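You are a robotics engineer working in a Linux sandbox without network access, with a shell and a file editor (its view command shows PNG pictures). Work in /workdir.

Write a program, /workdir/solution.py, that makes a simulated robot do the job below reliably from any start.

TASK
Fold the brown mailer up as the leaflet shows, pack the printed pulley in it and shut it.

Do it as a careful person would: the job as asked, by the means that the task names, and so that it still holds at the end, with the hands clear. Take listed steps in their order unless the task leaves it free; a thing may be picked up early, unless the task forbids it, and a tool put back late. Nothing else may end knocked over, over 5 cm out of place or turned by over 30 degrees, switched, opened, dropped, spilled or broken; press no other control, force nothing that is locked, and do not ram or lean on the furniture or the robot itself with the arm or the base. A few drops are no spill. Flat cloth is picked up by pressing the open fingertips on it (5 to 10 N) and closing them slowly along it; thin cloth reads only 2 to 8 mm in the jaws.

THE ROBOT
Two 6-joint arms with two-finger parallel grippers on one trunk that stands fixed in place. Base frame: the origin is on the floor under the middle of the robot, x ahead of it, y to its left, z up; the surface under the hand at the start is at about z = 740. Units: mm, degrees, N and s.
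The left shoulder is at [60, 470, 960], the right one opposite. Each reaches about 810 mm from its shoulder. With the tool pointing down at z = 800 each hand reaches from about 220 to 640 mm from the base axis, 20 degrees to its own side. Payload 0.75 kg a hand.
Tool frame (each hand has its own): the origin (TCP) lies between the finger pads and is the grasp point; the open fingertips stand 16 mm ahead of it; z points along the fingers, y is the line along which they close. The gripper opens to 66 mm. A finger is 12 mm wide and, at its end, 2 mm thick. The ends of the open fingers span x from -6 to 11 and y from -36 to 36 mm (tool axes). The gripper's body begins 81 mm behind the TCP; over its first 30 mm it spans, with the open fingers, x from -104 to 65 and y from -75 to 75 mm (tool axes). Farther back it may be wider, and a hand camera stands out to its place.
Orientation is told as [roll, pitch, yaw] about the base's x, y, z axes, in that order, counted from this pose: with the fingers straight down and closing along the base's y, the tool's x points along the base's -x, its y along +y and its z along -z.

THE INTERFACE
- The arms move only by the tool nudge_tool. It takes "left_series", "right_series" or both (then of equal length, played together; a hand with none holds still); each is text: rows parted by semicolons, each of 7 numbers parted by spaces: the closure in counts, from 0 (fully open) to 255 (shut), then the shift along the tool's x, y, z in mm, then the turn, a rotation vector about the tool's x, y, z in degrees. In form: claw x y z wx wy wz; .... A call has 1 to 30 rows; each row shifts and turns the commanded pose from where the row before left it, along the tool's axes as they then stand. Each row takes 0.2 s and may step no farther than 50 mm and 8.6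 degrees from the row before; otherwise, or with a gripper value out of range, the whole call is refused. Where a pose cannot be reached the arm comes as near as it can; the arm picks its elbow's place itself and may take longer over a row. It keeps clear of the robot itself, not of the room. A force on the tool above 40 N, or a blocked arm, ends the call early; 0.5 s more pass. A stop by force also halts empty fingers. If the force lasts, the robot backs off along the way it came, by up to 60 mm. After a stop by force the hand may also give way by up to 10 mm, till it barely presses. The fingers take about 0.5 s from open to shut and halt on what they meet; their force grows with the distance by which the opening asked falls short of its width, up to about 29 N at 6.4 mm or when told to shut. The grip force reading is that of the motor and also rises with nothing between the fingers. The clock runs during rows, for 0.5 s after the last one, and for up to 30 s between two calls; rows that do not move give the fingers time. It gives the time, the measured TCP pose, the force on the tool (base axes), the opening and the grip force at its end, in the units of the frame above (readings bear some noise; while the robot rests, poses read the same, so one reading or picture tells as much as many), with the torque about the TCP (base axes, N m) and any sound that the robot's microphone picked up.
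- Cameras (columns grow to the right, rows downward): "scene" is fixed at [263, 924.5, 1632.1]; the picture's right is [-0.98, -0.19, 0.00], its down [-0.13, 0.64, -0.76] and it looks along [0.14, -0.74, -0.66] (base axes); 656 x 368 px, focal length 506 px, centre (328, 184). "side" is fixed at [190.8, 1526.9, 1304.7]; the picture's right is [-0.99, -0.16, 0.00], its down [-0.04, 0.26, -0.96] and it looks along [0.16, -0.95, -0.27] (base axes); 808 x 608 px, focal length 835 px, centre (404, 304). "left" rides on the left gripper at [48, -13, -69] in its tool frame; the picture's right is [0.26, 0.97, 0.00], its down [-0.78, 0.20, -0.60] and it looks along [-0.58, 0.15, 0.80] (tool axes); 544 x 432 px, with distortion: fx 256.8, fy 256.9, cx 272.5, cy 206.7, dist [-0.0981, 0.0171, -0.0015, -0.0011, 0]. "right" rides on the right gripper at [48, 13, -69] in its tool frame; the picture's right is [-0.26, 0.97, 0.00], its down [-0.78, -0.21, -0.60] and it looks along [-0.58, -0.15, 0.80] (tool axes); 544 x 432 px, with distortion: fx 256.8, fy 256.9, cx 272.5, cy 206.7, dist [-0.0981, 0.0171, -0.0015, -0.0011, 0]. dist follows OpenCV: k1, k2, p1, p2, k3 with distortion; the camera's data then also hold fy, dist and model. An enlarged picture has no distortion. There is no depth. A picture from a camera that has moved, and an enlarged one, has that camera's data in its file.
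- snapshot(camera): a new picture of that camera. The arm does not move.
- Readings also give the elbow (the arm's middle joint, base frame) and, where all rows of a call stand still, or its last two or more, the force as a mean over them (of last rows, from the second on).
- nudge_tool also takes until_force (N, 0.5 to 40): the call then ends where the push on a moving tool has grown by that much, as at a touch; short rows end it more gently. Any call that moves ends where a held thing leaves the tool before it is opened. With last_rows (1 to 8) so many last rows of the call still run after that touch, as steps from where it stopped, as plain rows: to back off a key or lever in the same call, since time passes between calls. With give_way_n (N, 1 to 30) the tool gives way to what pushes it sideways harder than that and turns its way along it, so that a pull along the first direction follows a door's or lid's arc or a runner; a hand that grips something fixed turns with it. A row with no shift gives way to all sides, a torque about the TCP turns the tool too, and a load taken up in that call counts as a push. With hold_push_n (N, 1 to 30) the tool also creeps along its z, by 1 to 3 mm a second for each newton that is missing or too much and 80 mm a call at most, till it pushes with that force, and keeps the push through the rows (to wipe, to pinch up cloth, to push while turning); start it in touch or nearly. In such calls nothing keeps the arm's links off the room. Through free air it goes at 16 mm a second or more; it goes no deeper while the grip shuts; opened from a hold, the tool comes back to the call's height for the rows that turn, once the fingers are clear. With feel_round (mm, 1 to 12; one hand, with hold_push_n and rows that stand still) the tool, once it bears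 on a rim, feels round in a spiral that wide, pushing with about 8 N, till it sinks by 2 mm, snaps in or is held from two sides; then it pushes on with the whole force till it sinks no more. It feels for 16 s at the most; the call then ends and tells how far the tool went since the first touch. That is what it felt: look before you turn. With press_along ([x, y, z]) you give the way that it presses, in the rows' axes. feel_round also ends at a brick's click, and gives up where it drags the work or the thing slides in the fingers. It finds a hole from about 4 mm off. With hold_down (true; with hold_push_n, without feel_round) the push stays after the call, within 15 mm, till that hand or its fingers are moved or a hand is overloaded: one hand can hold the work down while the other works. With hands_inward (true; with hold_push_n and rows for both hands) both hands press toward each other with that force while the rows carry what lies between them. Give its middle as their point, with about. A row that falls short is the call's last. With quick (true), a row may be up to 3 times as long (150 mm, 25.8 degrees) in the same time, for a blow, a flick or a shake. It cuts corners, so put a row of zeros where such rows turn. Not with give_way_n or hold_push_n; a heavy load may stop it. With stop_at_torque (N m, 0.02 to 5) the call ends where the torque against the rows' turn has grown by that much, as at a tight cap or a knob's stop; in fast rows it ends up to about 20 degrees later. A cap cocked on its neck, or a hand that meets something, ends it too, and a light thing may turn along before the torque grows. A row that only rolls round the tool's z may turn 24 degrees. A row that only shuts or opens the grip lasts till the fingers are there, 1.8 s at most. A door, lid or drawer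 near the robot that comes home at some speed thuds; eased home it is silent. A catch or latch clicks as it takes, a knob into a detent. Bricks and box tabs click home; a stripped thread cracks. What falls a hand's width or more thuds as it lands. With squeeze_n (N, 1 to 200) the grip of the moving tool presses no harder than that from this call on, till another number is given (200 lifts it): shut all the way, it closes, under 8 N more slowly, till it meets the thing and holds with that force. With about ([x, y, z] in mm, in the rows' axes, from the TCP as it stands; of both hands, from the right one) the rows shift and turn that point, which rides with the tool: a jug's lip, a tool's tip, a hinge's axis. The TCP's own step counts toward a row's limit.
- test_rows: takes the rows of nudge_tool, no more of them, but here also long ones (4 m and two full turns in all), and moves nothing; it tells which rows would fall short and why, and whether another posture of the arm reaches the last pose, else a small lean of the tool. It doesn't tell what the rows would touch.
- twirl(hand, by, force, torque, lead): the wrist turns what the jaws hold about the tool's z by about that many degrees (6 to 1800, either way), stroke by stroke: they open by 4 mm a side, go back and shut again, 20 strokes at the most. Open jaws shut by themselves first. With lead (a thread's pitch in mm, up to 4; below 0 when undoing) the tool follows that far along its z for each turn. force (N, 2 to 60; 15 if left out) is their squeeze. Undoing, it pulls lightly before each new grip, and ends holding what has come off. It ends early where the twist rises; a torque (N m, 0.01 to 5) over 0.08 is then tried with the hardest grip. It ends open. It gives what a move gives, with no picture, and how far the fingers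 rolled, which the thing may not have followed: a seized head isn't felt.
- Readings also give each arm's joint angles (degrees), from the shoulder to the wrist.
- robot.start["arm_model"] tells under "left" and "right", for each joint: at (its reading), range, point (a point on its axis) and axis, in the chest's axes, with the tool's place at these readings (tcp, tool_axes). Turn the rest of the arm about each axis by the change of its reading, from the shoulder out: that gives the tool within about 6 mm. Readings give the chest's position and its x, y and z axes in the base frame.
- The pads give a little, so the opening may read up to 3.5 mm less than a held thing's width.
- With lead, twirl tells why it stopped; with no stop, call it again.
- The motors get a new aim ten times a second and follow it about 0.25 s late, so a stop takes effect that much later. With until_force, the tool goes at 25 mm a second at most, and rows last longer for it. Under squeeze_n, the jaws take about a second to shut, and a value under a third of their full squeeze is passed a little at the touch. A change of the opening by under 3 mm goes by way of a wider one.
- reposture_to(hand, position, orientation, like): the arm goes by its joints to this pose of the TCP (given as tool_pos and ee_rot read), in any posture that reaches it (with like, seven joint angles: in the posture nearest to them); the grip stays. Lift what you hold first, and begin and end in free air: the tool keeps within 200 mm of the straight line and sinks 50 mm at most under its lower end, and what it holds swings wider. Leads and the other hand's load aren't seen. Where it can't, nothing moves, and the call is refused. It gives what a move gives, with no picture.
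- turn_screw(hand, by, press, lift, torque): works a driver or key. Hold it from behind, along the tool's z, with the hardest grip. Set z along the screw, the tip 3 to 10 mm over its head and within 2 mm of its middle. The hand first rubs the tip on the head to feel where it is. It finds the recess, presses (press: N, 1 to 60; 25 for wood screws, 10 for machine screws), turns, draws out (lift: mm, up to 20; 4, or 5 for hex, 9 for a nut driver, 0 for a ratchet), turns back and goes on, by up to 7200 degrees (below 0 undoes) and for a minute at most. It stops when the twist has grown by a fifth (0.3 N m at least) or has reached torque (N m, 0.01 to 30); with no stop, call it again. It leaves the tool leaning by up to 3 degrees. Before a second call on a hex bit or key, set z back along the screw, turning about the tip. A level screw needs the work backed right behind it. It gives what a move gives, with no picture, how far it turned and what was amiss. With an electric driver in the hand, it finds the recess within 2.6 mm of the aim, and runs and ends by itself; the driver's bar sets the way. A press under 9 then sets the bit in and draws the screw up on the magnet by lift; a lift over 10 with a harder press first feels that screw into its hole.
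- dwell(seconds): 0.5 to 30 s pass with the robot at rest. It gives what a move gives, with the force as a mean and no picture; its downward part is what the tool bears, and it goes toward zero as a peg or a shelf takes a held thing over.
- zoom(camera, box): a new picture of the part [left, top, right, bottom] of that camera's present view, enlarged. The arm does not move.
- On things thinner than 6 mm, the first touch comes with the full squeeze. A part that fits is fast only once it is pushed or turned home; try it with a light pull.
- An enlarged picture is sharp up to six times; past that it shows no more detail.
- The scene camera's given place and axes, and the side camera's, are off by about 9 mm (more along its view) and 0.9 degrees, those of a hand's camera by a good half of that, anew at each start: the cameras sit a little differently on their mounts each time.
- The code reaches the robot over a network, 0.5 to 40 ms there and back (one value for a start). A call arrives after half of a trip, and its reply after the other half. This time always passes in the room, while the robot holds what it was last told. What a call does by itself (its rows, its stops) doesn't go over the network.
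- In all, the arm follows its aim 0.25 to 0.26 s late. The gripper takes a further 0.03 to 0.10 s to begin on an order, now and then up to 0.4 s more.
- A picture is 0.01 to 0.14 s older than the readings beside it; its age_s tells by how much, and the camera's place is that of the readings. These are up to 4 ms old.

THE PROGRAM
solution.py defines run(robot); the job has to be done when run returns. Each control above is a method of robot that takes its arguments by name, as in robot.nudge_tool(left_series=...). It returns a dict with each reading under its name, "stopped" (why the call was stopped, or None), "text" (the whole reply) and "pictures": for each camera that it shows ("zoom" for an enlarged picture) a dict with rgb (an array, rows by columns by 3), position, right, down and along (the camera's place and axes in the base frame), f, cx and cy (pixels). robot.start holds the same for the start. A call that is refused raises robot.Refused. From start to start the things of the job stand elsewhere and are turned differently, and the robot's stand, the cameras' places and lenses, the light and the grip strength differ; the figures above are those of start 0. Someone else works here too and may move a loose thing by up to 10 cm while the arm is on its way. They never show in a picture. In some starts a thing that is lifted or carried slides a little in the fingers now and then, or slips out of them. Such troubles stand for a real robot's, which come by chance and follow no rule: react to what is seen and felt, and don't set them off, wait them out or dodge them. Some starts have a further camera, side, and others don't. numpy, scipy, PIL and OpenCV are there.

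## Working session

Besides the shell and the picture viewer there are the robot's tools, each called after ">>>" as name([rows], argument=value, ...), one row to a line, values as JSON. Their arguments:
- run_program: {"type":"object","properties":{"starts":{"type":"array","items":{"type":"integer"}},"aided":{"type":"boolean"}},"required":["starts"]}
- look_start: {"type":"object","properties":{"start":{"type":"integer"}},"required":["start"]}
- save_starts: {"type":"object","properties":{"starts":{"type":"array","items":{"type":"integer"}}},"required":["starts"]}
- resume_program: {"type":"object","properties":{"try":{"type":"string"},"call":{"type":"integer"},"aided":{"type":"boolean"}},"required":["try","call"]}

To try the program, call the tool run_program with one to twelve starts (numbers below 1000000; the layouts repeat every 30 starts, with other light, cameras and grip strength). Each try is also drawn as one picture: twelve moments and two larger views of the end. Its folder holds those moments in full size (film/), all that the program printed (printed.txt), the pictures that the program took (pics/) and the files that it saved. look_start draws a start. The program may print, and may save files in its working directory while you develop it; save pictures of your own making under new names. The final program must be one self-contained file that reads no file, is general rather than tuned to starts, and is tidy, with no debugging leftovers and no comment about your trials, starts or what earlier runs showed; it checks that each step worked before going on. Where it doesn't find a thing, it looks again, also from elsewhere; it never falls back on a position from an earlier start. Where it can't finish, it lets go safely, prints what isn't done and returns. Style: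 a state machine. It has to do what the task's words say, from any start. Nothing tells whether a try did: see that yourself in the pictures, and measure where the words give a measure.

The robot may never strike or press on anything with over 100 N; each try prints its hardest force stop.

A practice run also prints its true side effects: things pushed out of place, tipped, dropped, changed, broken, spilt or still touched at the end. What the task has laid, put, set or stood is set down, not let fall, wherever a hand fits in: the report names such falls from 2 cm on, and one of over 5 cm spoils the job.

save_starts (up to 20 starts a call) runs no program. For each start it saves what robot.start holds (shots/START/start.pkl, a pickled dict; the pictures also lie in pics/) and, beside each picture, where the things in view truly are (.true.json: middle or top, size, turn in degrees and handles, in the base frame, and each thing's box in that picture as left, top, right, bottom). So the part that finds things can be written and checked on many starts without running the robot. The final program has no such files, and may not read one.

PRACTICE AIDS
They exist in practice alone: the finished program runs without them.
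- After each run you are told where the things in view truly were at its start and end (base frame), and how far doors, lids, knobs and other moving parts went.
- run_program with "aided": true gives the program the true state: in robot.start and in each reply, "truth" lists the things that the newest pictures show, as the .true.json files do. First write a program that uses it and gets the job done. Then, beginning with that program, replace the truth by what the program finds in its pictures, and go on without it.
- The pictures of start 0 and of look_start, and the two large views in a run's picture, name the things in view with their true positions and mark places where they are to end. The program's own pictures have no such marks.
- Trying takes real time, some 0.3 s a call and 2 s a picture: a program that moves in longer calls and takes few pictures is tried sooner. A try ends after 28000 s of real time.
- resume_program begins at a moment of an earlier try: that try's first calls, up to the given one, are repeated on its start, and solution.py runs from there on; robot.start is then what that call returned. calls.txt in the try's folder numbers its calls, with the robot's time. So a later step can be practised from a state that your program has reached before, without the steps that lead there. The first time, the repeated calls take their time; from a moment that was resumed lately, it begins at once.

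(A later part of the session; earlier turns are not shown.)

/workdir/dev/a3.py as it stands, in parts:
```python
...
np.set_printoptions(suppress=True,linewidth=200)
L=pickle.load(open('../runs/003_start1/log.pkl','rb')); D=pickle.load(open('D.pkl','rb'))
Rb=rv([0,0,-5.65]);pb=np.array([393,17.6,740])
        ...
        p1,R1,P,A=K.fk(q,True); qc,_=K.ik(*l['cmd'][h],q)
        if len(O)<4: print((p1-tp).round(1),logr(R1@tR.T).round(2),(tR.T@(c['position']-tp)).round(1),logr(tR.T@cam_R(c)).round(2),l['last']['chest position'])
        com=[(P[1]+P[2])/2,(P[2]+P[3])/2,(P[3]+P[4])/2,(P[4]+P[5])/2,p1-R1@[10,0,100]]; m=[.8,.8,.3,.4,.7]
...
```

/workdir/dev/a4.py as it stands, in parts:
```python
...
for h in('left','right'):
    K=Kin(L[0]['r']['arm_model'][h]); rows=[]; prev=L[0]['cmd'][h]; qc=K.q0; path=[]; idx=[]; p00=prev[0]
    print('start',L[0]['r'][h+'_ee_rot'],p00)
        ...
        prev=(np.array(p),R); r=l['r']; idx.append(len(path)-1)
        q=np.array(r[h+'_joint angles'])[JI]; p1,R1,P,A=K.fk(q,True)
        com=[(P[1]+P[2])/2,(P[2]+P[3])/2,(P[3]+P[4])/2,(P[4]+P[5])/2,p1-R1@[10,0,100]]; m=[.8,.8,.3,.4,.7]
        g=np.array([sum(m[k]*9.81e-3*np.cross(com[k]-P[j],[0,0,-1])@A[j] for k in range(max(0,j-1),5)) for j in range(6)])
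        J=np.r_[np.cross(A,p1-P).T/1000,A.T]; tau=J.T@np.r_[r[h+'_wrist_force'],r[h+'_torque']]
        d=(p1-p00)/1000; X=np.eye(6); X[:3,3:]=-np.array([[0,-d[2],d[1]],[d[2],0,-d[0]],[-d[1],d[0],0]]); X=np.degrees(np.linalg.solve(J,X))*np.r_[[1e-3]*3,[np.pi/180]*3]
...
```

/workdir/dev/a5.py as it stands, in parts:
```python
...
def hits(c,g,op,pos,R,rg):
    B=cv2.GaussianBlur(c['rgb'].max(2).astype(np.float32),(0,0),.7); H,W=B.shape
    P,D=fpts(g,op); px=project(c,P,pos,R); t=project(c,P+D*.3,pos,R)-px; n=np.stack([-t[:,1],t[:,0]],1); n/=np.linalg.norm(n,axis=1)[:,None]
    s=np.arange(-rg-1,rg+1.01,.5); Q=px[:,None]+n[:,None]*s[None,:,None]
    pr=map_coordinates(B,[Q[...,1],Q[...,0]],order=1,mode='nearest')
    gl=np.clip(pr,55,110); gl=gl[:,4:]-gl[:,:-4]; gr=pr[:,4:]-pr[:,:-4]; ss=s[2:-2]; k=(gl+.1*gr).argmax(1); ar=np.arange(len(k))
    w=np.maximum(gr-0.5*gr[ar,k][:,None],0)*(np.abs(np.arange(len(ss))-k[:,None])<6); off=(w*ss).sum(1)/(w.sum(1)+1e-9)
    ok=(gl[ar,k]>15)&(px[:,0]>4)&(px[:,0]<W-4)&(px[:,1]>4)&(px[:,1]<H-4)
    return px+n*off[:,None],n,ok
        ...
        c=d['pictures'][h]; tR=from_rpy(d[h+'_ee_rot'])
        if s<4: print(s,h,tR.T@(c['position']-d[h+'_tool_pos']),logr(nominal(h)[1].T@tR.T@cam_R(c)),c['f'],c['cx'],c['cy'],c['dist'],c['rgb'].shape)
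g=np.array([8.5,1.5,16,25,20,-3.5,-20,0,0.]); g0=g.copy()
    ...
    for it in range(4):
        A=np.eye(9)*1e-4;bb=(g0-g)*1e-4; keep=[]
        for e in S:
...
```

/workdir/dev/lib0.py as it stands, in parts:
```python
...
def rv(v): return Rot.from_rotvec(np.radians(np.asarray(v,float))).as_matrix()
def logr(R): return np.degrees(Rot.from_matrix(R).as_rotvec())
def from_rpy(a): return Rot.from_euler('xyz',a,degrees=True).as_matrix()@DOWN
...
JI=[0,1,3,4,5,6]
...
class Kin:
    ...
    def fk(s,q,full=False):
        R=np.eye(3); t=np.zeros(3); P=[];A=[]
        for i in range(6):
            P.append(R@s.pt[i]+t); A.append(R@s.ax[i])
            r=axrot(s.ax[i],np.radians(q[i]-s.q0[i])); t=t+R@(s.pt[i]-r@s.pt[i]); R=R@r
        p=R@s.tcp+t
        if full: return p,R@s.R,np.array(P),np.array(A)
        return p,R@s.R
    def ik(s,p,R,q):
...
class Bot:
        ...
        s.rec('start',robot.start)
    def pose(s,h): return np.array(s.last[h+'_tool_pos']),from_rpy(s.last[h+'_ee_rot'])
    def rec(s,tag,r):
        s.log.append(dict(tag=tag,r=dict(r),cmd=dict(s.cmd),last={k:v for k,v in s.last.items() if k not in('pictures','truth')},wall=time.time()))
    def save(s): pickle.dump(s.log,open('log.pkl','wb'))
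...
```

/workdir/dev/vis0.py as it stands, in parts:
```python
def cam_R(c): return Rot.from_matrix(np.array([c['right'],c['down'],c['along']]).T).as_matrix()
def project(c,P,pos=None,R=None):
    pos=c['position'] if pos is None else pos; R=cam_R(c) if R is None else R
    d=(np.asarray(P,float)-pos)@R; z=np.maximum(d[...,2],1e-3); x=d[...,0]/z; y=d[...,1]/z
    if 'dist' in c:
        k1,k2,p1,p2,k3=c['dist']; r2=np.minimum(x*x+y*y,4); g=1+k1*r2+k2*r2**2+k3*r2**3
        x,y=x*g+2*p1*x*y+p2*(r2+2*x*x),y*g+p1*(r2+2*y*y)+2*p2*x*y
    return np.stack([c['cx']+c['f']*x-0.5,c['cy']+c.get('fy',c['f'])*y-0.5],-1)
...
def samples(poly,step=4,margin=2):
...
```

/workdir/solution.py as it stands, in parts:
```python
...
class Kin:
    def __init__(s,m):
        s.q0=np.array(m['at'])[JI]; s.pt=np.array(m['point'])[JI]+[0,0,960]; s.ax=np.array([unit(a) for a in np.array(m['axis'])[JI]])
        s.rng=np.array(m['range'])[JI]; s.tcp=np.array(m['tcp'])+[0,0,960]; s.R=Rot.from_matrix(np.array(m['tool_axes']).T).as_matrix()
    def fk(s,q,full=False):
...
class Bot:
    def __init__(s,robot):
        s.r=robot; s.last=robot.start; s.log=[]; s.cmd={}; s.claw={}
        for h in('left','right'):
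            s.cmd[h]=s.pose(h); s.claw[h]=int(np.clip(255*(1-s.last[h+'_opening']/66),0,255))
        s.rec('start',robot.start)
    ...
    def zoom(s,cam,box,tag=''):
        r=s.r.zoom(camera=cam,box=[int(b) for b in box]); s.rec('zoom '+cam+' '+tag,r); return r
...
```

```bash
cd /workdir/dev; sed -i 's/n=np.stack(\[-t\[:,1\],t\[:,0\]\],1)/n=np.stack([t[:,1],-t[:,0]],1)/; s/A=np.eye(9)\*1e-4;bb=(g0-g)\*1e-4/W_=np.array([.01,3,.01,.01,.01,.01,.01,.1,.1]);A=np.diag(W_);bb=(g0-g)*W_/; s/if s<4: print/if s<0: print/' a5.py; python3 a5.py
```

```text
30 [ 10.89   0.38  14.5   20.68  24.36   0.78 -18.7    4.99   0.05]
20 [  9.83   2.14  14.32  19.79  24.34   0.04 -18.31   5.19  -0.13]
12 [  9.69   2.09  14.39  19.74  24.2   -0.09 -18.24   5.1   -0.11]
6 [  9.68   2.07  14.45  19.75  24.09  -0.11 -18.22   5.07  -0.09]
4 [  9.68   2.05  14.46  19.76  24.03  -0.12 -18.21   5.06  -0.08]
3 [  9.68   2.03  14.46  19.77  24.01  -0.13 -18.2    5.06  -0.08]
left [-3.71 -1.07  0.66  0.25 -0.5  -0.02] 195 0.07
right [-1.67 -1.61  1.22 -0.04  0.2  -0.33] 197 0.06
left [ 4.18 -3.01 -3.52  0.48  0.17  0.06] 197 0.07
right [-2.75  1.63  5.98 -0.34 -0.38  0.24] 196 0.06
left [-4.71 -1.01  6.11 -0.22 -0.1   0.05] 63 0.06
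right [ 0.61 -1.11 -1.13  0.14  0.53  0.06] 65 0.08
left [-3.72 -1.19  0.78  0.2  -0.44 -0.03] 65 0.07
right [-1.65 -1.59  1.28 -0.07  0.2  -0.31] 65 0.05
left [ 1.56 -3.14  0.61  0.18 -0.4   0.44] 66 0.09
right [10.6   3.52 -5.25 -0.22  0.3   0.56] 66 0.06
left [ 1.82 -3.57 -3.68 -0.21  0.08  0.16] 51 0.04
right [ 3.29  4.44  4.2  -0.13 -0.33  0.08] 64 0.05
left [-0.81 -3.23  6.21  0.01  0.57  0.31] 63 0.1
right [ 0.38 -0.09  3.75 -0.78 -0.47  0.05] 64 0.08
[3.92 2.86 5.11 0.31 0.36 0.26] [ 0.26 -1.06 -1.3   0.03  0.02  0.09] [-0.31 -0.72  1.37 -0.09 -0.06  0.02]
```

```bash
cd /workdir/dev; cat > a6.py <<'E'
exec(open('lib0.py').read()); exec(open('vis0.py').read())
np.set_printoptions(suppress=True,linewidth=200,precision=2)
L=pickle.load(open('../runs/003_start1/log.pkl','rb')); D=pickle.load(open('D.pkl','rb'))
Rb=rv([0,0,-5.65]);pb=np.array([393,17.6,740])
def nominal(h):
    s=1 if h=='left' else -1
    return np.array([47.5,-s*12.7,-69.3]),Rot.from_matrix(np.array([[s*.259,.966,0],[-.777,s*.208,-.597],[-.577,s*.155,.802]]).T).as_matrix()
M=dict(left=np.array([-3.71,-1.07,.66,.25,-.5,-.02]),right=np.array([-1.67,-1.61,1.22,-.04,.2,-.33]))
for h in('left','right'):
    K=Kin(L[0]['r']['arm_model'][h]); O=[]
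    mp,mR=nominal(h); mp=mp+M[h][:3]+[-.8,0,1]; mR=mR@rv(M[h][3:])
    for hh,l,pos,R,o in D:
        if hh!=h: continue
        c=l['r']['pictures'][h]; q=np.array(l['last'][h+'_joint angles'])[JI]; tp=np.array(l['last'][h+'_tool_pos']); tR=from_rpy(l['last'][h+'_ee_rot'])
        p1,R1,P,A=K.fk(q,True); qc,_=K.ik(*l['cmd'][h],q)
        com=[(P[1]+P[2])/2,(P[2]+P[3])/2,(P[3]+P[4])/2,(P[4]+P[5])/2,p1-R1@[10,0,100]]; m=[.8,.8,.3,.4,.7]
        g=np.array([sum(m[k]*9.81e-3*np.cross(com[k]-P[j],[0,0,-1])@A[j] for k in range(max(0,j-1),5)) for j in range(6)])
        O.append((c,q,tp,tR,g,o,qc-q,pos,R))
    def model(x,ob):
        c,q,tp,tR,g,o,dq,_,_=ob
        d=x[:6]+x[12:18]*g+x[18:24]*np.tanh(g/.03)+x[36:42]*(q-[45,35,85,25,55,-30])/57
        p,R=K.fk(q+d); R=rv(x[33:36])@R
        p=K.pt[1]+rv(x[33:36])@(p-K.pt[1])+x[30:33]
        return p+R@(mp+x[6:9]), R@mR@rv(x[9:12])
    for name,sig in dict(off=[3,.3,0,0,0,0,0],tool=[3,2,0,0,0,0,0],base=[3,.3,0,0,0,2,0],grav=[3,.3,1,0,0,0,0],intr=[3,.3,0,0,1,0,0],baseintr=[3,.3,0,0,1,2,0],gravintr=[3,.3,1,1,1,0,0],allb=[3,.3,1,1,1,2,1]).items():
        sg=np.repeat(sig,6).astype(float); on=sg>0
        def full(y): x=np.zeros(42); x[on]=y; return x
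        def res(y):
            r=[y/sg[on]*.5]; x=full(y)
            for ob in O:
                p,R=model(x,ob); o=ob[5]; c=dict(ob[0]); c['f']*=1+x[24]/100; c['fy']*=1+x[24]/100+x[25]/100; c['cx']+=x[26]; c['cy']+=x[27]; c['dist']=c['dist']+[x[28]/100,0,0,0,0]
                r.append(((project(c,o['P']@Rb.T+pb,p,R)-o['hit'])*o['n']).sum(1)*(np.abs(o['r'])<1)*.3)
            return np.concatenate(r)
        s=least_squares(res,np.zeros(on.sum())); x=full(s.x)
        E=[]
        for ob in O:
            if len(ob[5]['r'])<60: continue
            p,R=model(x,ob); t=cam_R(ob[0]).T@(ob[2]-ob[0]['position']); E.append(np.r_[p+R@t-ob[7]-ob[8]@t,logr(R@ob[8].T)])
        print(h,name,'px rms',(np.sqrt(np.mean(s.fun**2))/.3).round(2),'tcp rms',np.sqrt(np.mean(np.square(E),0)).round(2)); print('   ',*x.reshape(-1,6)[np.array(sig)>0])
E
python3 a6.py
```

```text
left off px rms 0.76 tcp rms [1.11 1.17 0.62 0.18 0.38 0.13]
    [ 0.15  0.33 -0.83 -0.14  0.8  -4.69] [ 0.47 -0.07 -0.22 -0.01 -0.14 -0.12]
left tool px rms 0.76 tcp rms [1.15 1.18 0.65 0.18 0.4  0.13]
    [ 0.16  0.35 -0.85 -0.13  0.81 -3.72] [ 0.84  0.65 -0.3  -0.04 -0.72  0.67]
left base px rms 0.54 tcp rms [0.9  1.02 0.33 0.18 0.26 0.13]
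    [ 0.05 -0.6  -0.69 -0.18  0.86 -4.75] [-0.24  0.03  0.38  0.04 -0.09  0.03] [ 0.68  0.95 -1.36  0.18  0.82 -0.02]
left grav px rms 0.62 tcp rms [1.01 1.   0.74 0.17 0.32 0.15]
    [ 0.08 -0.03  0.34  0.06  0.88 -4.8 ] [ 0.01  0.14  0.36  0.09 -0.11 -0.15] [ 0.    0.02 -0.26  0.55  0.32 -0.2 ]
left intr px rms 0.72 tcp rms [1.64 1.29 0.72 0.26 0.28 0.18]
    [ 0.16  0.25 -0.73 -0.15  0.74 -4.81] [ 0.94 -0.15 -0.18  0.25 -0.15 -0.2 ] [ 0.36  0.32 -0.19 -1.39 -0.05  0.  ]
left baseintr px rms 0.51 tcp rms [1.08 1.41 0.46 0.14 0.21 0.13]
    [ 0.03 -0.58 -0.61 -0.2   0.82 -4.89] [ 0.11  0.09  0.07  0.2   0.04 -0.03] [ 0.29  0.16  0.66 -0.74  0.04  0.  ] [ 0.54  0.73 -1.56  0.09  0.79 -0.01]
left gravintr px rms 0.58 tcp rms [1.3  1.21 1.09 0.19 0.33 0.14]
    [ 0.09 -0.17  0.39  0.29  0.8  -4.93] [ 0.49  0.22  0.11  0.15 -0.   -0.29] [-0.    0.03 -0.25  0.57  0.4  -0.19] [-0.   -0.02  0.04  0.24 -0.01 -0.1 ] [ 0.42  0.21  0.47 -0.09  0.1   0.  ]
left allb px rms 0.41 tcp rms [1.02 1.05 0.72 0.23 0.27 0.1 ]
    [ 0.03 -0.8   0.13 -0.36  0.89 -4.69] [-0.2   0.13  0.07 -0.01 -0.02 -0.02] [ 0.    0.11 -0.22 -0.37  0.85 -0.04] [ 0.   -0.09  0.01  0.13 -0.03 -0.04] [ 0.24 -0.03  0.51  0.63 -0.01 -0.  ] [ 0.4   0.68 -1.06 -0.45  0.43 -0.01] [ 0.28 -0.28  0.33 -0.21  0.46  0.07]
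right off px rms 1.11 tcp rms [1.51 1.52 1.01 0.18 0.42 0.23]
    [ 1.12 -0.71  1.4  -2.04 -3.24  0.19] [ 1.67  1.02  1.14 -0.25  0.28 -0.38]
right tool px rms 1.04 tcp rms [1.49 1.65 0.98 0.23 0.42 0.25]
    [ 1.1  -0.7   1.36 -2.03 -3.2   0.25] [ 2.17  1.39  1.44 -0.37  0.29 -0.48]
right base px rms 0.65 tcp rms [1.24 0.71 1.16 0.21 0.45 0.14]
    [ 0.38  0.05  0.17 -1.94 -2.83 -0.69] [-0.11 -0.02  0.5   0.03  0.13  0.08] [-8.57  0.39  0.12 -0.19 -0.2   0.17]
right grav px rms 1.0 tcp rms [1.47 1.42 0.91 0.17 0.45 0.2 ]
    [ 1.08 -1.6   1.87 -1.88 -3.16  0.12] [ 1.08  0.82  1.67 -0.16  0.21 -0.39] [-0.    0.07 -0.09  0.25  0.09 -0.48]
right intr px rms 0.99 tcp rms [1.88 2.04 1.28 0.21 0.41 0.23]
    [ 1.1  -0.87  1.57 -2.05 -3.32 -0.14] [ 1.56  0.41  0.56 -0.02 -0.08 -0.08] [ 0.57 -0.78 -2.24 -0.11  0.19  0.  ]
right baseintr px rms 0.6 tcp rms [1.38 1.15 1.16 0.22 0.45 0.14]
    [ 0.38  0.1   0.29 -1.98 -2.93 -0.83] [ 0.1  -0.22  0.07  0.15 -0.06  0.18] [ 0.49 -0.46 -1.14 -0.2   0.07  0.  ] [-8.04  0.43  0.82 -0.04 -0.16  0.17]
right gravintr px rms 0.85 tcp rms [1.83 2.15 1.98 0.19 0.45 0.24]
    [ 1.02 -1.78  2.11 -1.94 -3.22 -0.26] [ 0.92  0.32  0.78 -0.01 -0.02 -0.11] [ 0.    0.09 -0.15  0.34  0.08 -0.09] [ 0.   -0.2   0.24 -0.09 -0.01  0.16] [ 0.86 -0.9  -1.64  0.88  0.27  0.  ]
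right allb px rms 0.56 tcp rms [1.42 1.   1.23 0.21 0.47 0.13]
    [ 0.36 -0.56  0.23 -2.05 -2.77 -0.8 ] [ 0.15 -0.25 -0.09  0.06 -0.05  0.23] [ 0.    0.09 -0.06 -0.37  0.5  -0.04] [-0.   -0.06  0.03  0.08 -0.    0.01] [ 0.57 -0.4  -0.81  0.3  -0.02 -0.  ] [-8.75  0.17  0.41 -0.01 -0.15  0.16] [ 0.05  0.02  0.44 -0.21  0.46 -0.02]
```

```bash
cd /workdir/dev; cat > p1_arm.py <<'E'
import cv2
import numpy as np
from scipy.ndimage import map_coordinates
from scipy.optimize import least_squares
from scipy.spatial.transform import Rotation

# ---------------------------------------------------------------- geometry helpers

HANDS = ("left", "right")
SIDE = {"left": 1, "right": -1}
OTHER = {"left": "right", "right": "left"}
TABLE_Z = 740.0
UP = np.array([0.0, 0.0, 1.0])
TOOL_DOWN = np.diag([-1.0, 1.0, -1.0])


def vec(*values):
    return np.array(values, float)


def unit(v):
    return np.asarray(v, float) / np.linalg.norm(v)


def cosd(a):
    return np.cos(np.radians(a))


def sind(a):
    return np.sin(np.radians(a))


def cross(a, b):
    return a[..., [1, 2, 0]] * b[..., [2, 0, 1]] - a[..., [2, 0, 1]] * b[..., [1, 2, 0]]


def turn(rotvec):
    """Rotation matrix of a rotation vector in degrees."""
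    w = np.radians(np.asarray(rotvec, float))
    angle = np.sqrt(w @ w)
    if angle < 1e-12:
        return np.eye(3)
    x, y, z = w / angle
    k = np.array([[0, -z, y], [z, 0, -x], [-y, x, 0]])
    return np.eye(3) + np.sin(angle) * k + (1 - np.cos(angle)) * k @ k


def turn_of(matrix):
    return np.degrees(Rotation.from_matrix(matrix).as_rotvec())


def nearest_rotation(matrix):
    return Rotation.from_matrix(matrix).as_matrix()


def tool_axes(z, x=None, y=None):
    """Tool orientation with the fingers along z and its x (or y) as near as can be to the given one."""
    z = unit(z)
    if x is None:
        x = cross(np.asarray(y, float), z)
    x = np.asarray(x, float)
    x = unit(x - z * (x @ z))
    return np.column_stack([x, cross(z, x), z])


# ---------------------------------------------------------------- arms

TIP = vec(4.0, 0.0, 15.5)                       # middle of the fingertips, tool frame
JOINTS = [0, 1, 3, 4, 5, 6]                     # the third reading is no real joint
STIFFNESS = vec(43, 265, 227, 78, 37, 10.4)     # N m per radian
FRICTION_LAG = vec(0.30, 0.60, 0.50, 0.15, 0.17, 0.35)   # degrees
SAG = vec(0, 0.165, 0.20, 0.6, 0.8, 0)          # degrees per N m of the arm's own weight
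LINK_MASS = vec(0.8, 0.8, 0.3, 0.4, 0.7)
# Spread of the unknowns: joint zeros, shift and tilt of the arm's foot, flex under its weight.
ERROR_SPREAD = vec(1, 1, 1, 3, 3, 4, 4, 4, 2, 0.4, 0.4, 0.1, 0.001, 0.08, 0.15, 0.4, 0.4, 0.001)


def claw_for(opening):
    return int(round(np.clip(255 * (1 - opening / 66), 0, 255)))


class Arm:
    """One arm: kinematics, the errors of its readings, and what it was last told."""

    def __init__(self, name, start):
        model = start["arm_model"][name]
        chest = vec(0, 0, round(start["chest position"][2]))
        self.name = name
        self.zero = np.array(model["at"])[JOINTS]
        self.limits = np.array(model["range"])[JOINTS]
        self.points = np.array(model["point"])[JOINTS] + chest
        self.axes = np.array([unit(a) for a in np.array(model["axis"])[JOINTS]])
        self.tool = nearest_rotation(np.array(model["tool_axes"]).T)
        self.tip = np.array(model["tcp"]) + chest + self.tool @ TIP
        self.shoulder = self.points[1]
        self.errors = np.zeros(len(ERROR_SPREAD))
        self.mount = None
        self.q = self.zero.copy()
        self.read(start)
        self.claw = claw_for(self.opening)
        self.adopt_reading()
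        self.trim = np.zeros(6)

    def chain(self, q):
        """Fingertip, tool axes, joint places and joint axes at these joint angles."""
        rot, shift, points, axes = np.eye(3), np.zeros(3), [], []
        for point, axis, angle in zip(self.points, self.axes, q - self.zero):
            points.append(rot @ point + shift)
            axes.append(rot @ axis)
            rot = rot @ turn(axis * angle)
            shift = points[-1] - rot @ point
        return rot @ self.tip + shift, rot @ self.tool, np.array(points), np.array(axes)

    @staticmethod
    def weight_torque(tip, rot, points, axes):
        centres = np.vstack([(points[1:5] + points[2:6]) / 2, tip - rot @ vec(14, 0, 115)])
        carried = np.triu(np.ones((6, 5)), -1) * LINK_MASS
        lever = carried @ centres - carried.sum(1)[:, None] * points
        return 9.81e-3 * (cross(lever, -UP) * axes).sum(1)

    def true_pose(self, q, errors=None):
        """Where fingertip and tool really are when the joints read q."""
        e = self.errors if errors is None else errors
        tip, rot = self.chain(q + e[:6] + e[12:] * self.weight_torque(*self.chain(q)))[:2]
        tilt = turn(e[9:12])
        return self.shoulder + tilt @ (tip - self.shoulder) + e[6:9], tilt @ rot

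    def solve(self, tip, rot, q, pose_of=None):
        """Joint readings near q that give this pose, and how far short they fall (mm)."""
        pose_of = pose_of or self.true_pose
        for _ in range(40):
            at, axes_at = pose_of(q)[:2]
            miss = np.r_[tip - at, 200 * np.radians(turn_of(rot @ axes_at.T))]
            if np.linalg.norm(miss) < 0.03:
                break
            at, _, points, axes = self.chain(q)
            jac = np.r_[cross(axes, at - points).T, 200 * axes.T]
            step = np.degrees(np.linalg.solve(jac.T @ jac + 20 * np.eye(6), jac.T @ miss))
            q = np.clip(q + step * min(1, 15 / np.abs(step).max()), *self.limits.T)
        return q, np.linalg.norm(miss)

    def read(self, reply):
        n = self.name
        self.read_rot = Rotation.from_euler("xyz", reply[n + "_ee_rot"], degrees=True).as_matrix() @ TOOL_DOWN
        self.read_tcp = np.array(reply[n + "_tool_pos"], float)
        self.q = np.array(reply[n + "_joint angles"], float)[JOINTS]
        self.opening = reply[n + "_opening"]
        self.force = np.array(reply.get(n + "_mean force", reply[n + "_wrist_force"]), float)

    def adopt_reading(self):
        """After a stop the robot takes the measured pose as its command."""
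        self.command = (self.read_tcp, self.read_rot)
        self.aim_q = self.q.copy()
        self.aim = self.true_pose(self.q)
        self.slack = np.zeros(6)
        self.push = np.zeros(3)

    @property
    def pose(self):
        return self.true_pose(self.q)

    def row_to(self, tip, rot, claw, push):
        """The row that brings the fingertip to this pose, pushing with this force (N)."""
        q, _ = self.solve(tip, rot, self.aim_q)
        self.slack = np.clip(self.slack + (q - self.aim_q) / 0.08, -1, 1)
        at, axes_at, points, axes = self.chain(q)
        torque = cross(axes, at - points) @ push / 1000
        lead = (FRICTION_LAG * self.slack - SAG * self.weight_torque(at, axes_at, points, axes)
                + np.degrees(torque / STIFFNESS) + self.trim)
        at, axes_at = self.chain(q + lead)[:2]
        tcp = at - axes_at @ TIP
        last_tcp, last_rot = self.command
        step = np.round(np.r_[last_rot.T @ (tcp - last_tcp), turn_of(last_rot.T @ axes_at)], 3)
        step[3:] *= min(1, 8.55 / (np.linalg.norm(step[3:]) + 1e-9))
        self.command = (tcp, last_rot @ turn(step[3:]))
        self.aim, self.aim_q, self.claw, self.push = (tip, rot), q, claw, push
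        return "%d " % claw + " ".join("%.3f" % s for s in step)


class Pose:
    """Aim for a hand: fingertip, tool axes, opening (mm) and push (N); None keeps what it was."""

    def __init__(self, tip=None, rot=None, opening=None, push=None):
        self.tip, self.rot, self.opening, self.push = tip, rot, opening, push


class Body:
    """Moves both hands through fingertip poses in the room's true coordinates."""

    def __init__(self, robot):
        self.robot = robot
        self.arms = {h: Arm(h, robot.start) for h in HANDS}
        self.reply = robot.start

    def take(self, reply):
        self.reply = reply
        for arm in self.arms.values():
            arm.read(reply)

    def reposture(self, hand, tcp):
        self.take(self.robot.reposture_to(hand=hand, position=list(map(float, tcp)), orientation=[0, 0, 0]))
        arm = self.arms[hand]
        arm.adopt_reading()
        if not self.reply["stopped"]:
            arm.command = (np.array(tcp, float), TOOL_DOWN)

    def move(self, ways, step=25.0, rest=0):
        """Plays each hand's poses, leg by leg together. False if the robot stopped the move."""
        ways = {h: w if isinstance(w, list) else [w] for h, w in ways.items()}
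        rows = {h: [] for h in ways}
        last = {h: (*self.arms[h].aim, self.arms[h].claw, self.arms[h].push) for h in ways}
        for leg in range(max(map(len, ways.values()))):
            goal, count = {}, 1
            for h, way in ways.items():
                p = way[leg] if leg < len(way) else Pose()
                wanted = (p.tip, p.rot, None if p.opening is None else claw_for(p.opening), p.push)
                goal[h] = tuple(old if new is None else new for old, new in zip(last[h], wanted))
                count = max(count, np.linalg.norm(goal[h][0] - last[h][0]) / step,
                            np.linalg.norm(turn_of(last[h][1].T @ goal[h][1])) / 7.5,
                            np.linalg.norm(goal[h][3] - last[h][3]) / 6)
            count = int(np.ceil(count))
            for h in ways:
                (tip0, rot0, _, push0), (tip1, rot1, claw, push1) = last[h], goal[h]
                swing = turn_of(rot0.T @ rot1)
                rows[h] += [(tip0 + (tip1 - tip0) * f, rot0 @ turn(swing * f), claw, push0 + (push1 - push0) * f)
                            for f in np.arange(1, count + 1) / count]
            last = goal
        rows = {h: r + r[-1:] * rest for h, r in rows.items()}
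        for first in range(0, max(map(len, rows.values())), 30):
            series = {h + "_series": "; ".join(self.arms[h].row_to(*row) for row in r[first:first + 30])
                      for h, r in rows.items()}
            self.take(self.robot.nudge_tool(**series))
            if self.reply["stopped"]:
                print("move stopped:", self.reply["stopped"])
                for h in ways:
                    self.arms[h].adopt_reading()
                return False
        return True

E
cat > p2_cal.py <<'E'

# ---------------------------------------------------------------- cameras

class View:
    """A picture with its lens; pos and rot are the camera's place and axes."""

    def __init__(self, picture):
        self.rgb = picture["rgb"]
        self.height, self.width = self.rgb.shape[:2]
        self.focal = vec(picture["f"], picture.get("fy", picture["f"]))
        self.centre = vec(picture["cx"], picture["cy"]) - 0.5
        self.dist = np.array(picture.get("dist", np.zeros(5)), float)
        self.pos = np.array(picture["position"], float)
        self.rot = nearest_rotation(np.column_stack([picture[k] for k in ("right", "down", "along")]))
        self.smooth = cv2.GaussianBlur(self.rgb.astype(np.float32), (0, 0), 0.7)
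        self.hand = self.q = self.opening = None

    def project(self, points, pose=None):
        pos, rot = pose or (self.pos, self.rot)
        d = (points - pos) @ rot
        depth = np.maximum(d[..., 2], 1e-3)
        x, y = d[..., 0] / depth, d[..., 1] / depth
        k1, k2, p1, p2, k3 = self.dist
        r2 = np.minimum(x * x + y * y, 4)
        gain = 1 + r2 * (k1 + r2 * (k2 + r2 * k3))
        xs, ys = np.clip(x, -2, 2), np.clip(y, -2, 2)
        bent = np.stack([x * gain + 2 * p1 * xs * ys + p2 * (r2 + 2 * xs * xs),
                         y * gain + p1 * (r2 + 2 * ys * ys) + 2 * p2 * xs * ys], -1)
        return self.centre + self.focal * bent

    def inside(self, px, margin=4):
        return ((px[..., 0] > margin) & (px[..., 0] < self.width - 1 - margin)
                & (px[..., 1] > margin) & (px[..., 1] < self.height - 1 - margin))

    def edge_normals(self, points, tangents, pose=None):
        px = self.project(points, pose)
        along = self.project(points + 0.3 * tangents, pose) - px
        normals = np.column_stack([along[:, 1], -along[:, 0]])
        return px, normals / (np.linalg.norm(normals, axis=1, keepdims=True) + 1e-9)


def sample(image, px, order=1):
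    return map_coordinates(image, [px[..., 1], px[..., 0]], order=order, mode="nearest")


def find_steps(image, px, normals, reach, low, high):
    """Along each normal, where the picture (clipped to low..high) rises most, and by how much."""
    s = np.arange(-reach - 1, reach + 1.01, 0.5)
    profile = sample(image, px[:, None] + normals[:, None] * s[:, None])
    clipped = np.clip(profile, low, high)
    rise, slope, s = clipped[:, 4:] - clipped[:, :-4], profile[:, 4:] - profile[:, :-4], s[2:-2]
    best = ((rise + 0.1 * slope) * (1 - 0.4 * np.abs(s) / reach)).argmax(1)
    rows = np.arange(len(px))
    weight = np.maximum(slope - 0.5 * slope[rows, best][:, None], 0) * (np.abs(s - s[best][:, None]) < 2.6)
    offset = (weight * s).sum(1) / (weight.sum(1) + 1e-9)
    return px + normals * offset[:, None], rise[rows, best]


# Edges of one finger that a hand camera sees against the background: ends (tool frame), samples.
FINGER_EDGES = (((8.9, 2.0, 15.5), (19.0, 24.0, -34.5), 14),
                ((-0.9, 0.0, 15.5), (8.9, 0.0, 15.5), 5),
                ((-19.0, 5.06, -34.5), (-0.9, 0.0, 15.5), 14))


def finger_edge_points(opening):
    points, tangents = [], []
    for side in (-1, 1):
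        for a, b, count in FINGER_EDGES:
            a, b = np.array(a), np.array(b)
            p = a + (b - a) * ((np.arange(count) + 1.2) / (count + 1.4))[:, None]
            points.append((p + vec(0, opening / 2 - 0.08, 0)) * vec(1, side, 1))
            tangents.append(np.tile(unit(b - a) * vec(side, 1, side), (count, 1)))
    return np.vstack(points), np.vstack(tangents)


def fit_mount(nominal, views):
    """A hand camera's true place in the tool frame, from where it sees its own fingers."""
    x = np.zeros(6)

    def mount(x):
        return nominal[0] + x[:3], nominal[1] @ turn(x[3:])

    for reach in (45, 30, 20, 12, 6, 4, 3):
        seen = []
        for view in views:
            points, tangents = finger_edge_points(view.opening)
            px, normals = view.edge_normals(points, tangents, mount(x))
            hits, rise = find_steps(view.smooth.max(2), px, normals, reach, 55, 110)
            ok = (rise > 15) & view.inside(px)
            seen.append((view, points[ok], hits[ok], normals[ok]))

        def misfit(x):
            return np.concatenate([((v.project(p, mount(x)) - h) * n).sum(1) for v, p, h, n in seen]
                                  + [x * vec(0.07, 0.07, 0.07, 0.6, 0.6, 0.6) * reach / 3])

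        fit = least_squares(misfit, x, loss="cauchy", f_scale=reach / 6)
        x = fit.x
    return mount(x), int((np.abs(fit.fun[:-6]) < 0.5).sum()) / len(views)

E
cat > p3_flat.py <<'E'

CARD = 2.8
HALF=[(-97,0),(-98,4.5),(-101,8.3),(-107,10.3),(-107,85),(-105,85),(-103.5,112),(-90.5,136),(-62,136),(-58.3,132),(-56.5,87),(-55.5,88),(-55.5,141.3),(-51,141.3),(-50.5,148),(-48.5,200),(48.5,200),(50.5,148),(51,141.3),(55.5,141.3),(55.5,88),(56.5,87),(58.3,132),(62,136),(90.5,136),(103.5,112),(105,85),(107,85),(107,77.3),(110,77.3),(114.8,91),(123,101),(134,110),(155,121.5),(191,121.5),(205,77.3),(212,77.3),(212,72.5),(238,72.3),(247,70),(254,64.5),(258,58),(259,50),(259,0)]
OUTLINE=np.array(HALF+[(u,-v) for u,v in HALF[-2:0:-1]],float)
def outline_samples():
    P=[];T=[]
    slots=[np.array([(u0,v0),(u0+22.5,v0),(u0+22.5,v0+5.2),(u0,v0+5.2)]) for u0 in(-40,17.5) for v0 in (78.8,-84)]
    for poly in [OUTLINE]:
      for a,b in zip(poly,np.roll(poly,-1,0)):
        l=np.linalg.norm(b-a); d=(b-a)/l
        if l<4: continue
        for t in np.linspace(2,l-2,max(1,int(l/4))):
            p=a+d*t
            if 53<abs(p[0])<60 and 80<abs(p[1])<134: continue
            if abs(p[1])>198 and 15<abs(p[0])<42: continue
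            P.append([*p,CARD]);T.append([*d,0])
    return np.array(P),np.array(T)
EP,ET=outline_samples()
def place_of(b): return vec(b[0],b[1],TABLE_Z),turn([0,0,b[2]])
def match_outline(view,place,ranges=(40,25,15,8,4,3)):
    pb,Rb=place_of(place); pos,R=Rb.T@(view.pos-pb),Rb.T@view.rot
    B=view.smooth[...,2]-view.smooth[...,0]
    dark=cv2.dilate(cv2.morphologyEx((view.smooth.max(2)<75).astype(np.uint8),cv2.MORPH_OPEN,np.ones((7,7))),np.ones((9,9)))
    for rg in ranges:
        px,n=view.edge_normals(EP,ET,(pos,R)); hit,rise=find_steps(np.minimum(B,0),px,n,rg,-255,0)
        ok=view.inside(px)&(rise>12)&(sample(dark,hit,0)==0)&(((EP-pos)@R)[:,2]>20)
        def res(x): return ((view.project(EP[ok],(pos+x[:3],turn(x[3:])@R))-hit[ok])*n[ok]).sum(1)
        o=least_squares(lambda x:np.r_[res(x),x[:3]*.02*rg,x[3:]*.04*rg],np.zeros(6),loss='cauchy',f_scale=rg/6)
        r=res(o.x); pos=pos+o.x[:3]; R=turn(o.x[3:])@R
    g=np.abs(r)<1
    return EP[ok][g],hit[ok][g],n[ok][g]
def fit_errors(arms,matches,place):
    n=len(ERROR_SPREAD)
    def res(x):
        pb,Rb=place_of(x[-3:]); r=[x[:n]/ERROR_SPREAD*1.5,x[n:2*n]/ERROR_SPREAD*1.5]
        for v,(P,hit,nn) in matches:
            a=arms[v.hand]; tip,R=a.true_pose(v.q,x[:n] if v.hand=='left' else x[n:2*n])
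            r.append(((v.project(P@Rb.T+pb,(tip+R@(a.mount[0]-TIP),R@a.mount[1]))-hit)*nn).sum(1)*.3)
        return np.concatenate(r)
    s=least_squares(res,np.r_[arms['left'].errors,arms['right'].errors,place],loss='soft_l1',x_scale=np.r_[ERROR_SPREAD,ERROR_SPREAD,1,1,1],max_nfev=12)
    arms['left'].errors,arms['right'].errors=s.x[:n],s.x[n:2*n]
    return s.x[-3:],np.sqrt(np.mean(s.fun[2*n:]**2))/.3
def snap(body,cam):
    v=View(body.robot.snapshot(camera=cam)['pictures'][cam])
    if cam in HANDS:
        a=body.arms[cam]; v.hand,v.q,v.opening=cam,a.q.copy(),a.opening
        if a.mount is not None:
            tip,R=a.pose; v.pos,v.rot=tip+R@(a.mount[0]-TIP),R@a.mount[1]
    return v
def calibrate(body,place):
    for h in HANDS: body.reposture(h,[330,SIDE[h]*230,980])
    M=[]
    for k,(u,v,z,lean,fwd,yaw) in enumerate([(0,110,180,15,0,0),(60,100,110,35,15,50),(-20,110,70,10,-10,90),(0,70,60,45,0,70),(60,100,50,25,15,0),(-10,120,60,15,10,-50)]):
        pb,Rb=place_of(place)
        body.move({h:Pose(pb+vec(u,SIDE[h]*v,z),turn([-SIDE[h]*lean,0,0])@turn([0,-fwd,0])@turn([0,0,-SIDE[h]*yaw])@TOOL_DOWN,66) for h in HANDS},rest=1)
        for h in HANDS:
            a=body.arms[h]; v_=snap(body,h)
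            if a.mount is None:
                a.mount,q=fit_mount((a.read_rot.T@(v_.pos-a.read_tcp),a.read_rot.T@v_.rot),[v_]); print('mount',a.mount[0],q)
                tip,R=a.pose; v_.pos,v_.rot=tip+R@(a.mount[0]-TIP),R@a.mount[1]
            M.append((v_,match_outline(v_,place))); print(h,len(M[-1][1][0]),'track',a.pose[0]-a.aim[0],a.q-a.aim_q)
        place,rms=fit_errors(body.arms,M,place); print(place,rms)
        for a in body.arms.values(): a.aim=a.true_pose(a.aim_q)
    for a in body.arms.values(): print(a.errors)
    return place
E
cat > dbg.py <<'E'

import pickle, base64, time
np.set_printoptions(suppress=True,linewidth=200,precision=1)
AB={'front wall':'F','back wall':'B','lid':'lid','tuck flap':'flap','left front ear':'lfe','right front ear':'rfe','left back ear':'lbe','right back ear':'rbe','left outer wall':'lo','left wall top':'lt','left inner wall':'li','right outer wall':'ro','right wall top':'rt','right inner wall':'ri','left lid wing':'lw','right lid wing':'rw'}
_out=open('out.txt','w')
_print=print
def print(*a): _print(*a,file=_out); _out.flush()
class Spy:
    def __init__(s,robot,n=0): s._r=robot; s.start=robot.start; s.Refused=robot.Refused; s.n=n; s.log=[]; s.last=robot.start
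    def __getattr__(s,name):
        def f(**k):
            r=getattr(s._r,name)(**k); s.n+=1; s.last=r; s.log.append((s.n,name,k,dict(r)))
            for key in r:
                if 'sound' in key or 'hear' in key or 'short' in key: print('  #',s.n,key,r[key])
            return r
        return f
    def truth(s):
        T={t['name']:t for t in s.last.get('truth',[])}; m=T.get('brown mailer')
        o='' if not m else 'box %s %d t%d '%([int(x) for x in m['centre']],m['yaw']+90,m['tilt'])
        return o+' '.join('%s=%g'%(a,T['brown mailer '+k]['now']) for k,a in AB.items() if 'brown mailer '+k in T and abs(T['brown mailer '+k]['now'])>0.4)
    def zoom_at(s,cam,p,size):
        c=s.cams[cam]; d=np.array(p)-c['position']; z=d@c['along']
        x=c['cx']+c['f']*(d@c['right'])/z; y=c['cy']+c['f']*(d@c['down'])/z; H,W=c['shape'][:2]
        h=min(H/2,c['f']*size/z/2); w=h*W/H; x=np.clip(x,w,W-w); y=np.clip(y,h,H-h)
        return s.zoom(camera=cam,box=[int(x-w),int(y-h),int(x+w),int(y+h)])
def checkpoint(name,body,**extra):
    spy=body.robot
    pickle.dump(dict(n=spy.n,cams=spy.cams,arms={h:a.__dict__ for h,a in body.arms.items()},**extra),open('cp_%s.pkl'%name,'wb')); print('CHECKPOINT',name,spy.n)
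def begin(robot):
    S=pickle.loads(base64.b64decode(STATE)) if 'STATE' in globals() else None
    spy=Spy(robot,S['n'] if S else 0)
    if S is None:
        spy.cams={k:{**{a:b for a,b in c.items() if a!='rgb'},'shape':c['rgb'].shape} for k,c in robot.start['pictures'].items()}
        return Body(spy),spy,None
    body=Body.__new__(Body); body.robot=spy; body.reply=robot.start; body.arms={}; spy.cams=S['cams']
    for h,d in S['arms'].items(): a=Arm.__new__(Arm); a.__dict__.update(d); body.arms[h]=a
    return body,spy,S
def finish(spy): pickle.dump(spy.log,open('log.pkl','wb'))
E
cat > mk.py <<'E'
import sys,base64,pickle
o=''
for f in sys.argv[1:]:
    if f.endswith('.pkl'):
        b=open(f,'rb').read(); o+='\nSTATE=%r\n'%base64.b64encode(b); print('resume at call',pickle.loads(b)['n'])
    else: o+=open('/workdir/dev/'+f).read()
open('/workdir/solution.py','w').write(o); compile(o,'s','exec')
E
cat > e4.py <<'E'
def run(robot):
    body,spy,S=begin(robot)
    try:
        m={t['name']:t for t in robot.start['truth']}['brown mailer']
        place=calibrate(body,vec(*m['centre'][:2],m['yaw']+90)); checkpoint('cal',body,place=place)
        pb,Rb=place_of(place); W=lambda *p: pb+Rb@vec(*p); L,R=body.arms['left'],body.arms['right']
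        def rep(t=''): print(t,spy.n,'L',Rb.T@(L.pose[0]-pb),L.force,'R',Rb.T@(R.pose[0]-pb),R.force,spy.truth())
        Rr=Rb@tool_axes([0,sind(30),-cosd(30)],x=[0,-1,0]); Rl=Rb@tool_axes([0,-sind(45),-cosd(45)],x=[-1,0,0])
        body.move(dict(right=[Pose(W(0,-20,40),Rr,66),Pose(W(0,-20,12))],left=Pose(W(0,215,40),Rl,0)))
        body.move(dict(right=Pose(W(0,-20,5)),left=Pose(W(0,210,6))),step=5); rep()
        body.move(dict(right=Pose(push=-15*UP))); rep()
        checkpoint('hold',body,place=place)
        for z in (4,2,1,0,-1): body.move(dict(left=Pose(W(0,210,z))),step=2); rep(z)
        for v in (206,202,198,194): body.move(dict(left=Pose(W(0,v,1))),step=2); rep(v)
        spy.zoom_at('side',W(0,180,20),150)
        for a in range(5,100,10): body.move(dict(left=Pose(W(0,88+105*cosd(a),1+105*sind(a)))),step=4); rep(a)
        spy.zoom_at('side',W(0,100,50),250)
    finally: finish(spy)
E
python3 mk.py p1_arm.py p2_cal.py p3_flat.py dbg.py e4.py; cat > /workdir/last.sh <<'E'
cd /workdir; d=$(ls -d runs/* | tail -1); echo $d $(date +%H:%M); cat $d/out.txt | tail -${1:-200}
E
```

```text
(no output)
```

>>> run_program(starts=[9], aided=true)

```text
start 9: the program ran to its end; ended at 51 s after 44 calls; force stops 0; side effects: po box is still touched; picture: runs/006_start9/film.png
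truly, at the start (base frame, mm): brown mailer middle [330.0, -1.0, 741.0], turned -90.0 degrees; printed pulley middle [509.0, 341.0, 756.0], turned -36.0 degrees; brown mailer inside top [334.0, -1.0, 743.0], turned -90.0 degrees; order tray middle [509.0, 341.0, 745.0], turned -36.0 degrees; brown mailer left inner wall middle [331.0, 174.0, 741.0], turned to 0.0 degrees (shut 90.0, open 0.0); brown mailer left wall top middle [331.0, 144.0, 741.0], turned to 0.0 degrees (shut 90.0, open 0.0); brown mailer left back ear middle [410.0, 107.0, 741.0], turned to 0.0 degrees (shut 90.0, open 0.0); brown mailer right front ear middle [251.0, -109.0, 741.0], turned to -0.0 degrees (shut 90.0, open 0.0); brown mailer front wall middle [250.0, 0.0, 741.0], turned to 0.0 degrees (shut 90.0, open 0.0); brown mailer right outer wall middle [330.0, -116.0, 741.0], turned to -0.0 degrees (shut 90.0, open 0.0); brown mailer left outer wall middle [331.0, 114.0, 741.0], turned to -0.0 degrees (shut 90.0, open 0.0); brown mailer right wall top middle [330.0, -146.0, 741.0], turned to 0.0 degrees (shut 90.0, open 0.0); brown mailer left lid wing middle [491.0, 95.0, 741.0], turned to 0.0 degrees (shut 90.0, open 0.0); brown mailer right inner wall middle [329.0, -175.0, 741.0], turned to 0.0 degrees (shut 90.0, open 0.0); brown mailer right back ear middle [409.0, -109.0, 741.0], turned to 0.0 degrees (shut 90.0, open 0.0); brown mailer back wall middle [411.0, -1.0, 741.0], turned to -0.0 degrees (shut 90.0, open 0.0)
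truly, at the end (base frame, mm): brown mailer middle [330.0, -2.0, 741.0], turned -91.0 degrees; printed pulley middle [509.0, 341.0, 756.0], turned -36.0 degrees; brown mailer inside top [334.0, -2.0, 743.0], turned -91.0 degrees; brown mailer back wall middle [411.0, -3.0, 741.0], turned to 0.0 degrees (shut 90.0, open 0.0); brown mailer front wall middle [250.0, -1.0, 742.0], turned to 0.1 degrees (shut 90.0, open 0.0); brown mailer right outer wall middle [329.0, -117.0, 742.0], turned to 0.0 degrees (shut 90.0, open 0.0); brown mailer right back ear middle [409.0, -111.0, 742.0], turned to 0.0 degrees (shut 90.0, open 0.0); brown mailer left outer wall middle [331.0, 113.0, 742.0], turned to 0.7 degrees (shut 90.0, open 0.0); brown mailer right front ear middle [250.0, -110.0, 742.0], turned to 0.0 degrees (shut 90.0, open 0.0); brown mailer right wall top middle [329.0, -147.0, 742.0], turned to -0.0 degrees (shut 90.0, open 0.0); brown mailer left wall top middle [332.0, 143.0, 742.0], turned to 0.8 degrees (shut 90.0, open 0.0); brown mailer left back ear middle [411.0, 106.0, 742.0], turned to 0.0 degrees (shut 90.0, open 0.0); brown mailer left inner wall middle [332.0, 172.0, 742.0], turned to -1.1 degrees (shut 90.0, open 0.0); brown mailer left front ear middle [252.0, 107.0, 742.0], turned to -0.0 degrees (shut 90.0, open 0.0); brown mailer right inner wall middle [329.0, -176.0, 742.0], turned to -0.0 degrees (shut 90.0, open 0.0); brown mailer lid middle [490.0, -4.0, 742.0], turned to -0.0 degrees (shut 90.0, open 0.0)
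truly, parts that move: brown mailer left inner wall turns from 90 (shut) to 0 (open) degrees: 0 at the start, -1.1 to 13.3 on the way, -1.1 at the end; brown mailer left wall top turns from 90 (shut) to 0 (open) degrees: 0 at the start, 0 to 13.9 on the way, 0.8 at the end; brown mailer left back ear turns from 90 (shut) to 0 (open) degrees: 0 at the start, 0 to 0 on the way, 0 at the end; brown mailer right front ear turns from 90 (shut) to 0 (open) degrees: -0 at the start, -0 to -0 on the way, 0 at the end; brown mailer front wall turns from 90 (shut) to 0 (open) degrees: 0 at the start, 0 to 0.1 on the way, 0.1 at the end; brown mailer right outer wall turns from 90 (shut) to 0 (open) degrees: -0 at the start, -0 to -0 on the way, 0 at the end; brown mailer left outer wall turns from 90 (shut) to 0 (open) degrees: -0 at the start, -0 to 10.1 on the way, 0.7 at the end; brown mailer right wall top turns from 90 (shut) to 0 (open) degrees: 0 at the start, 0 to 0 on the way, -0 at the end
```

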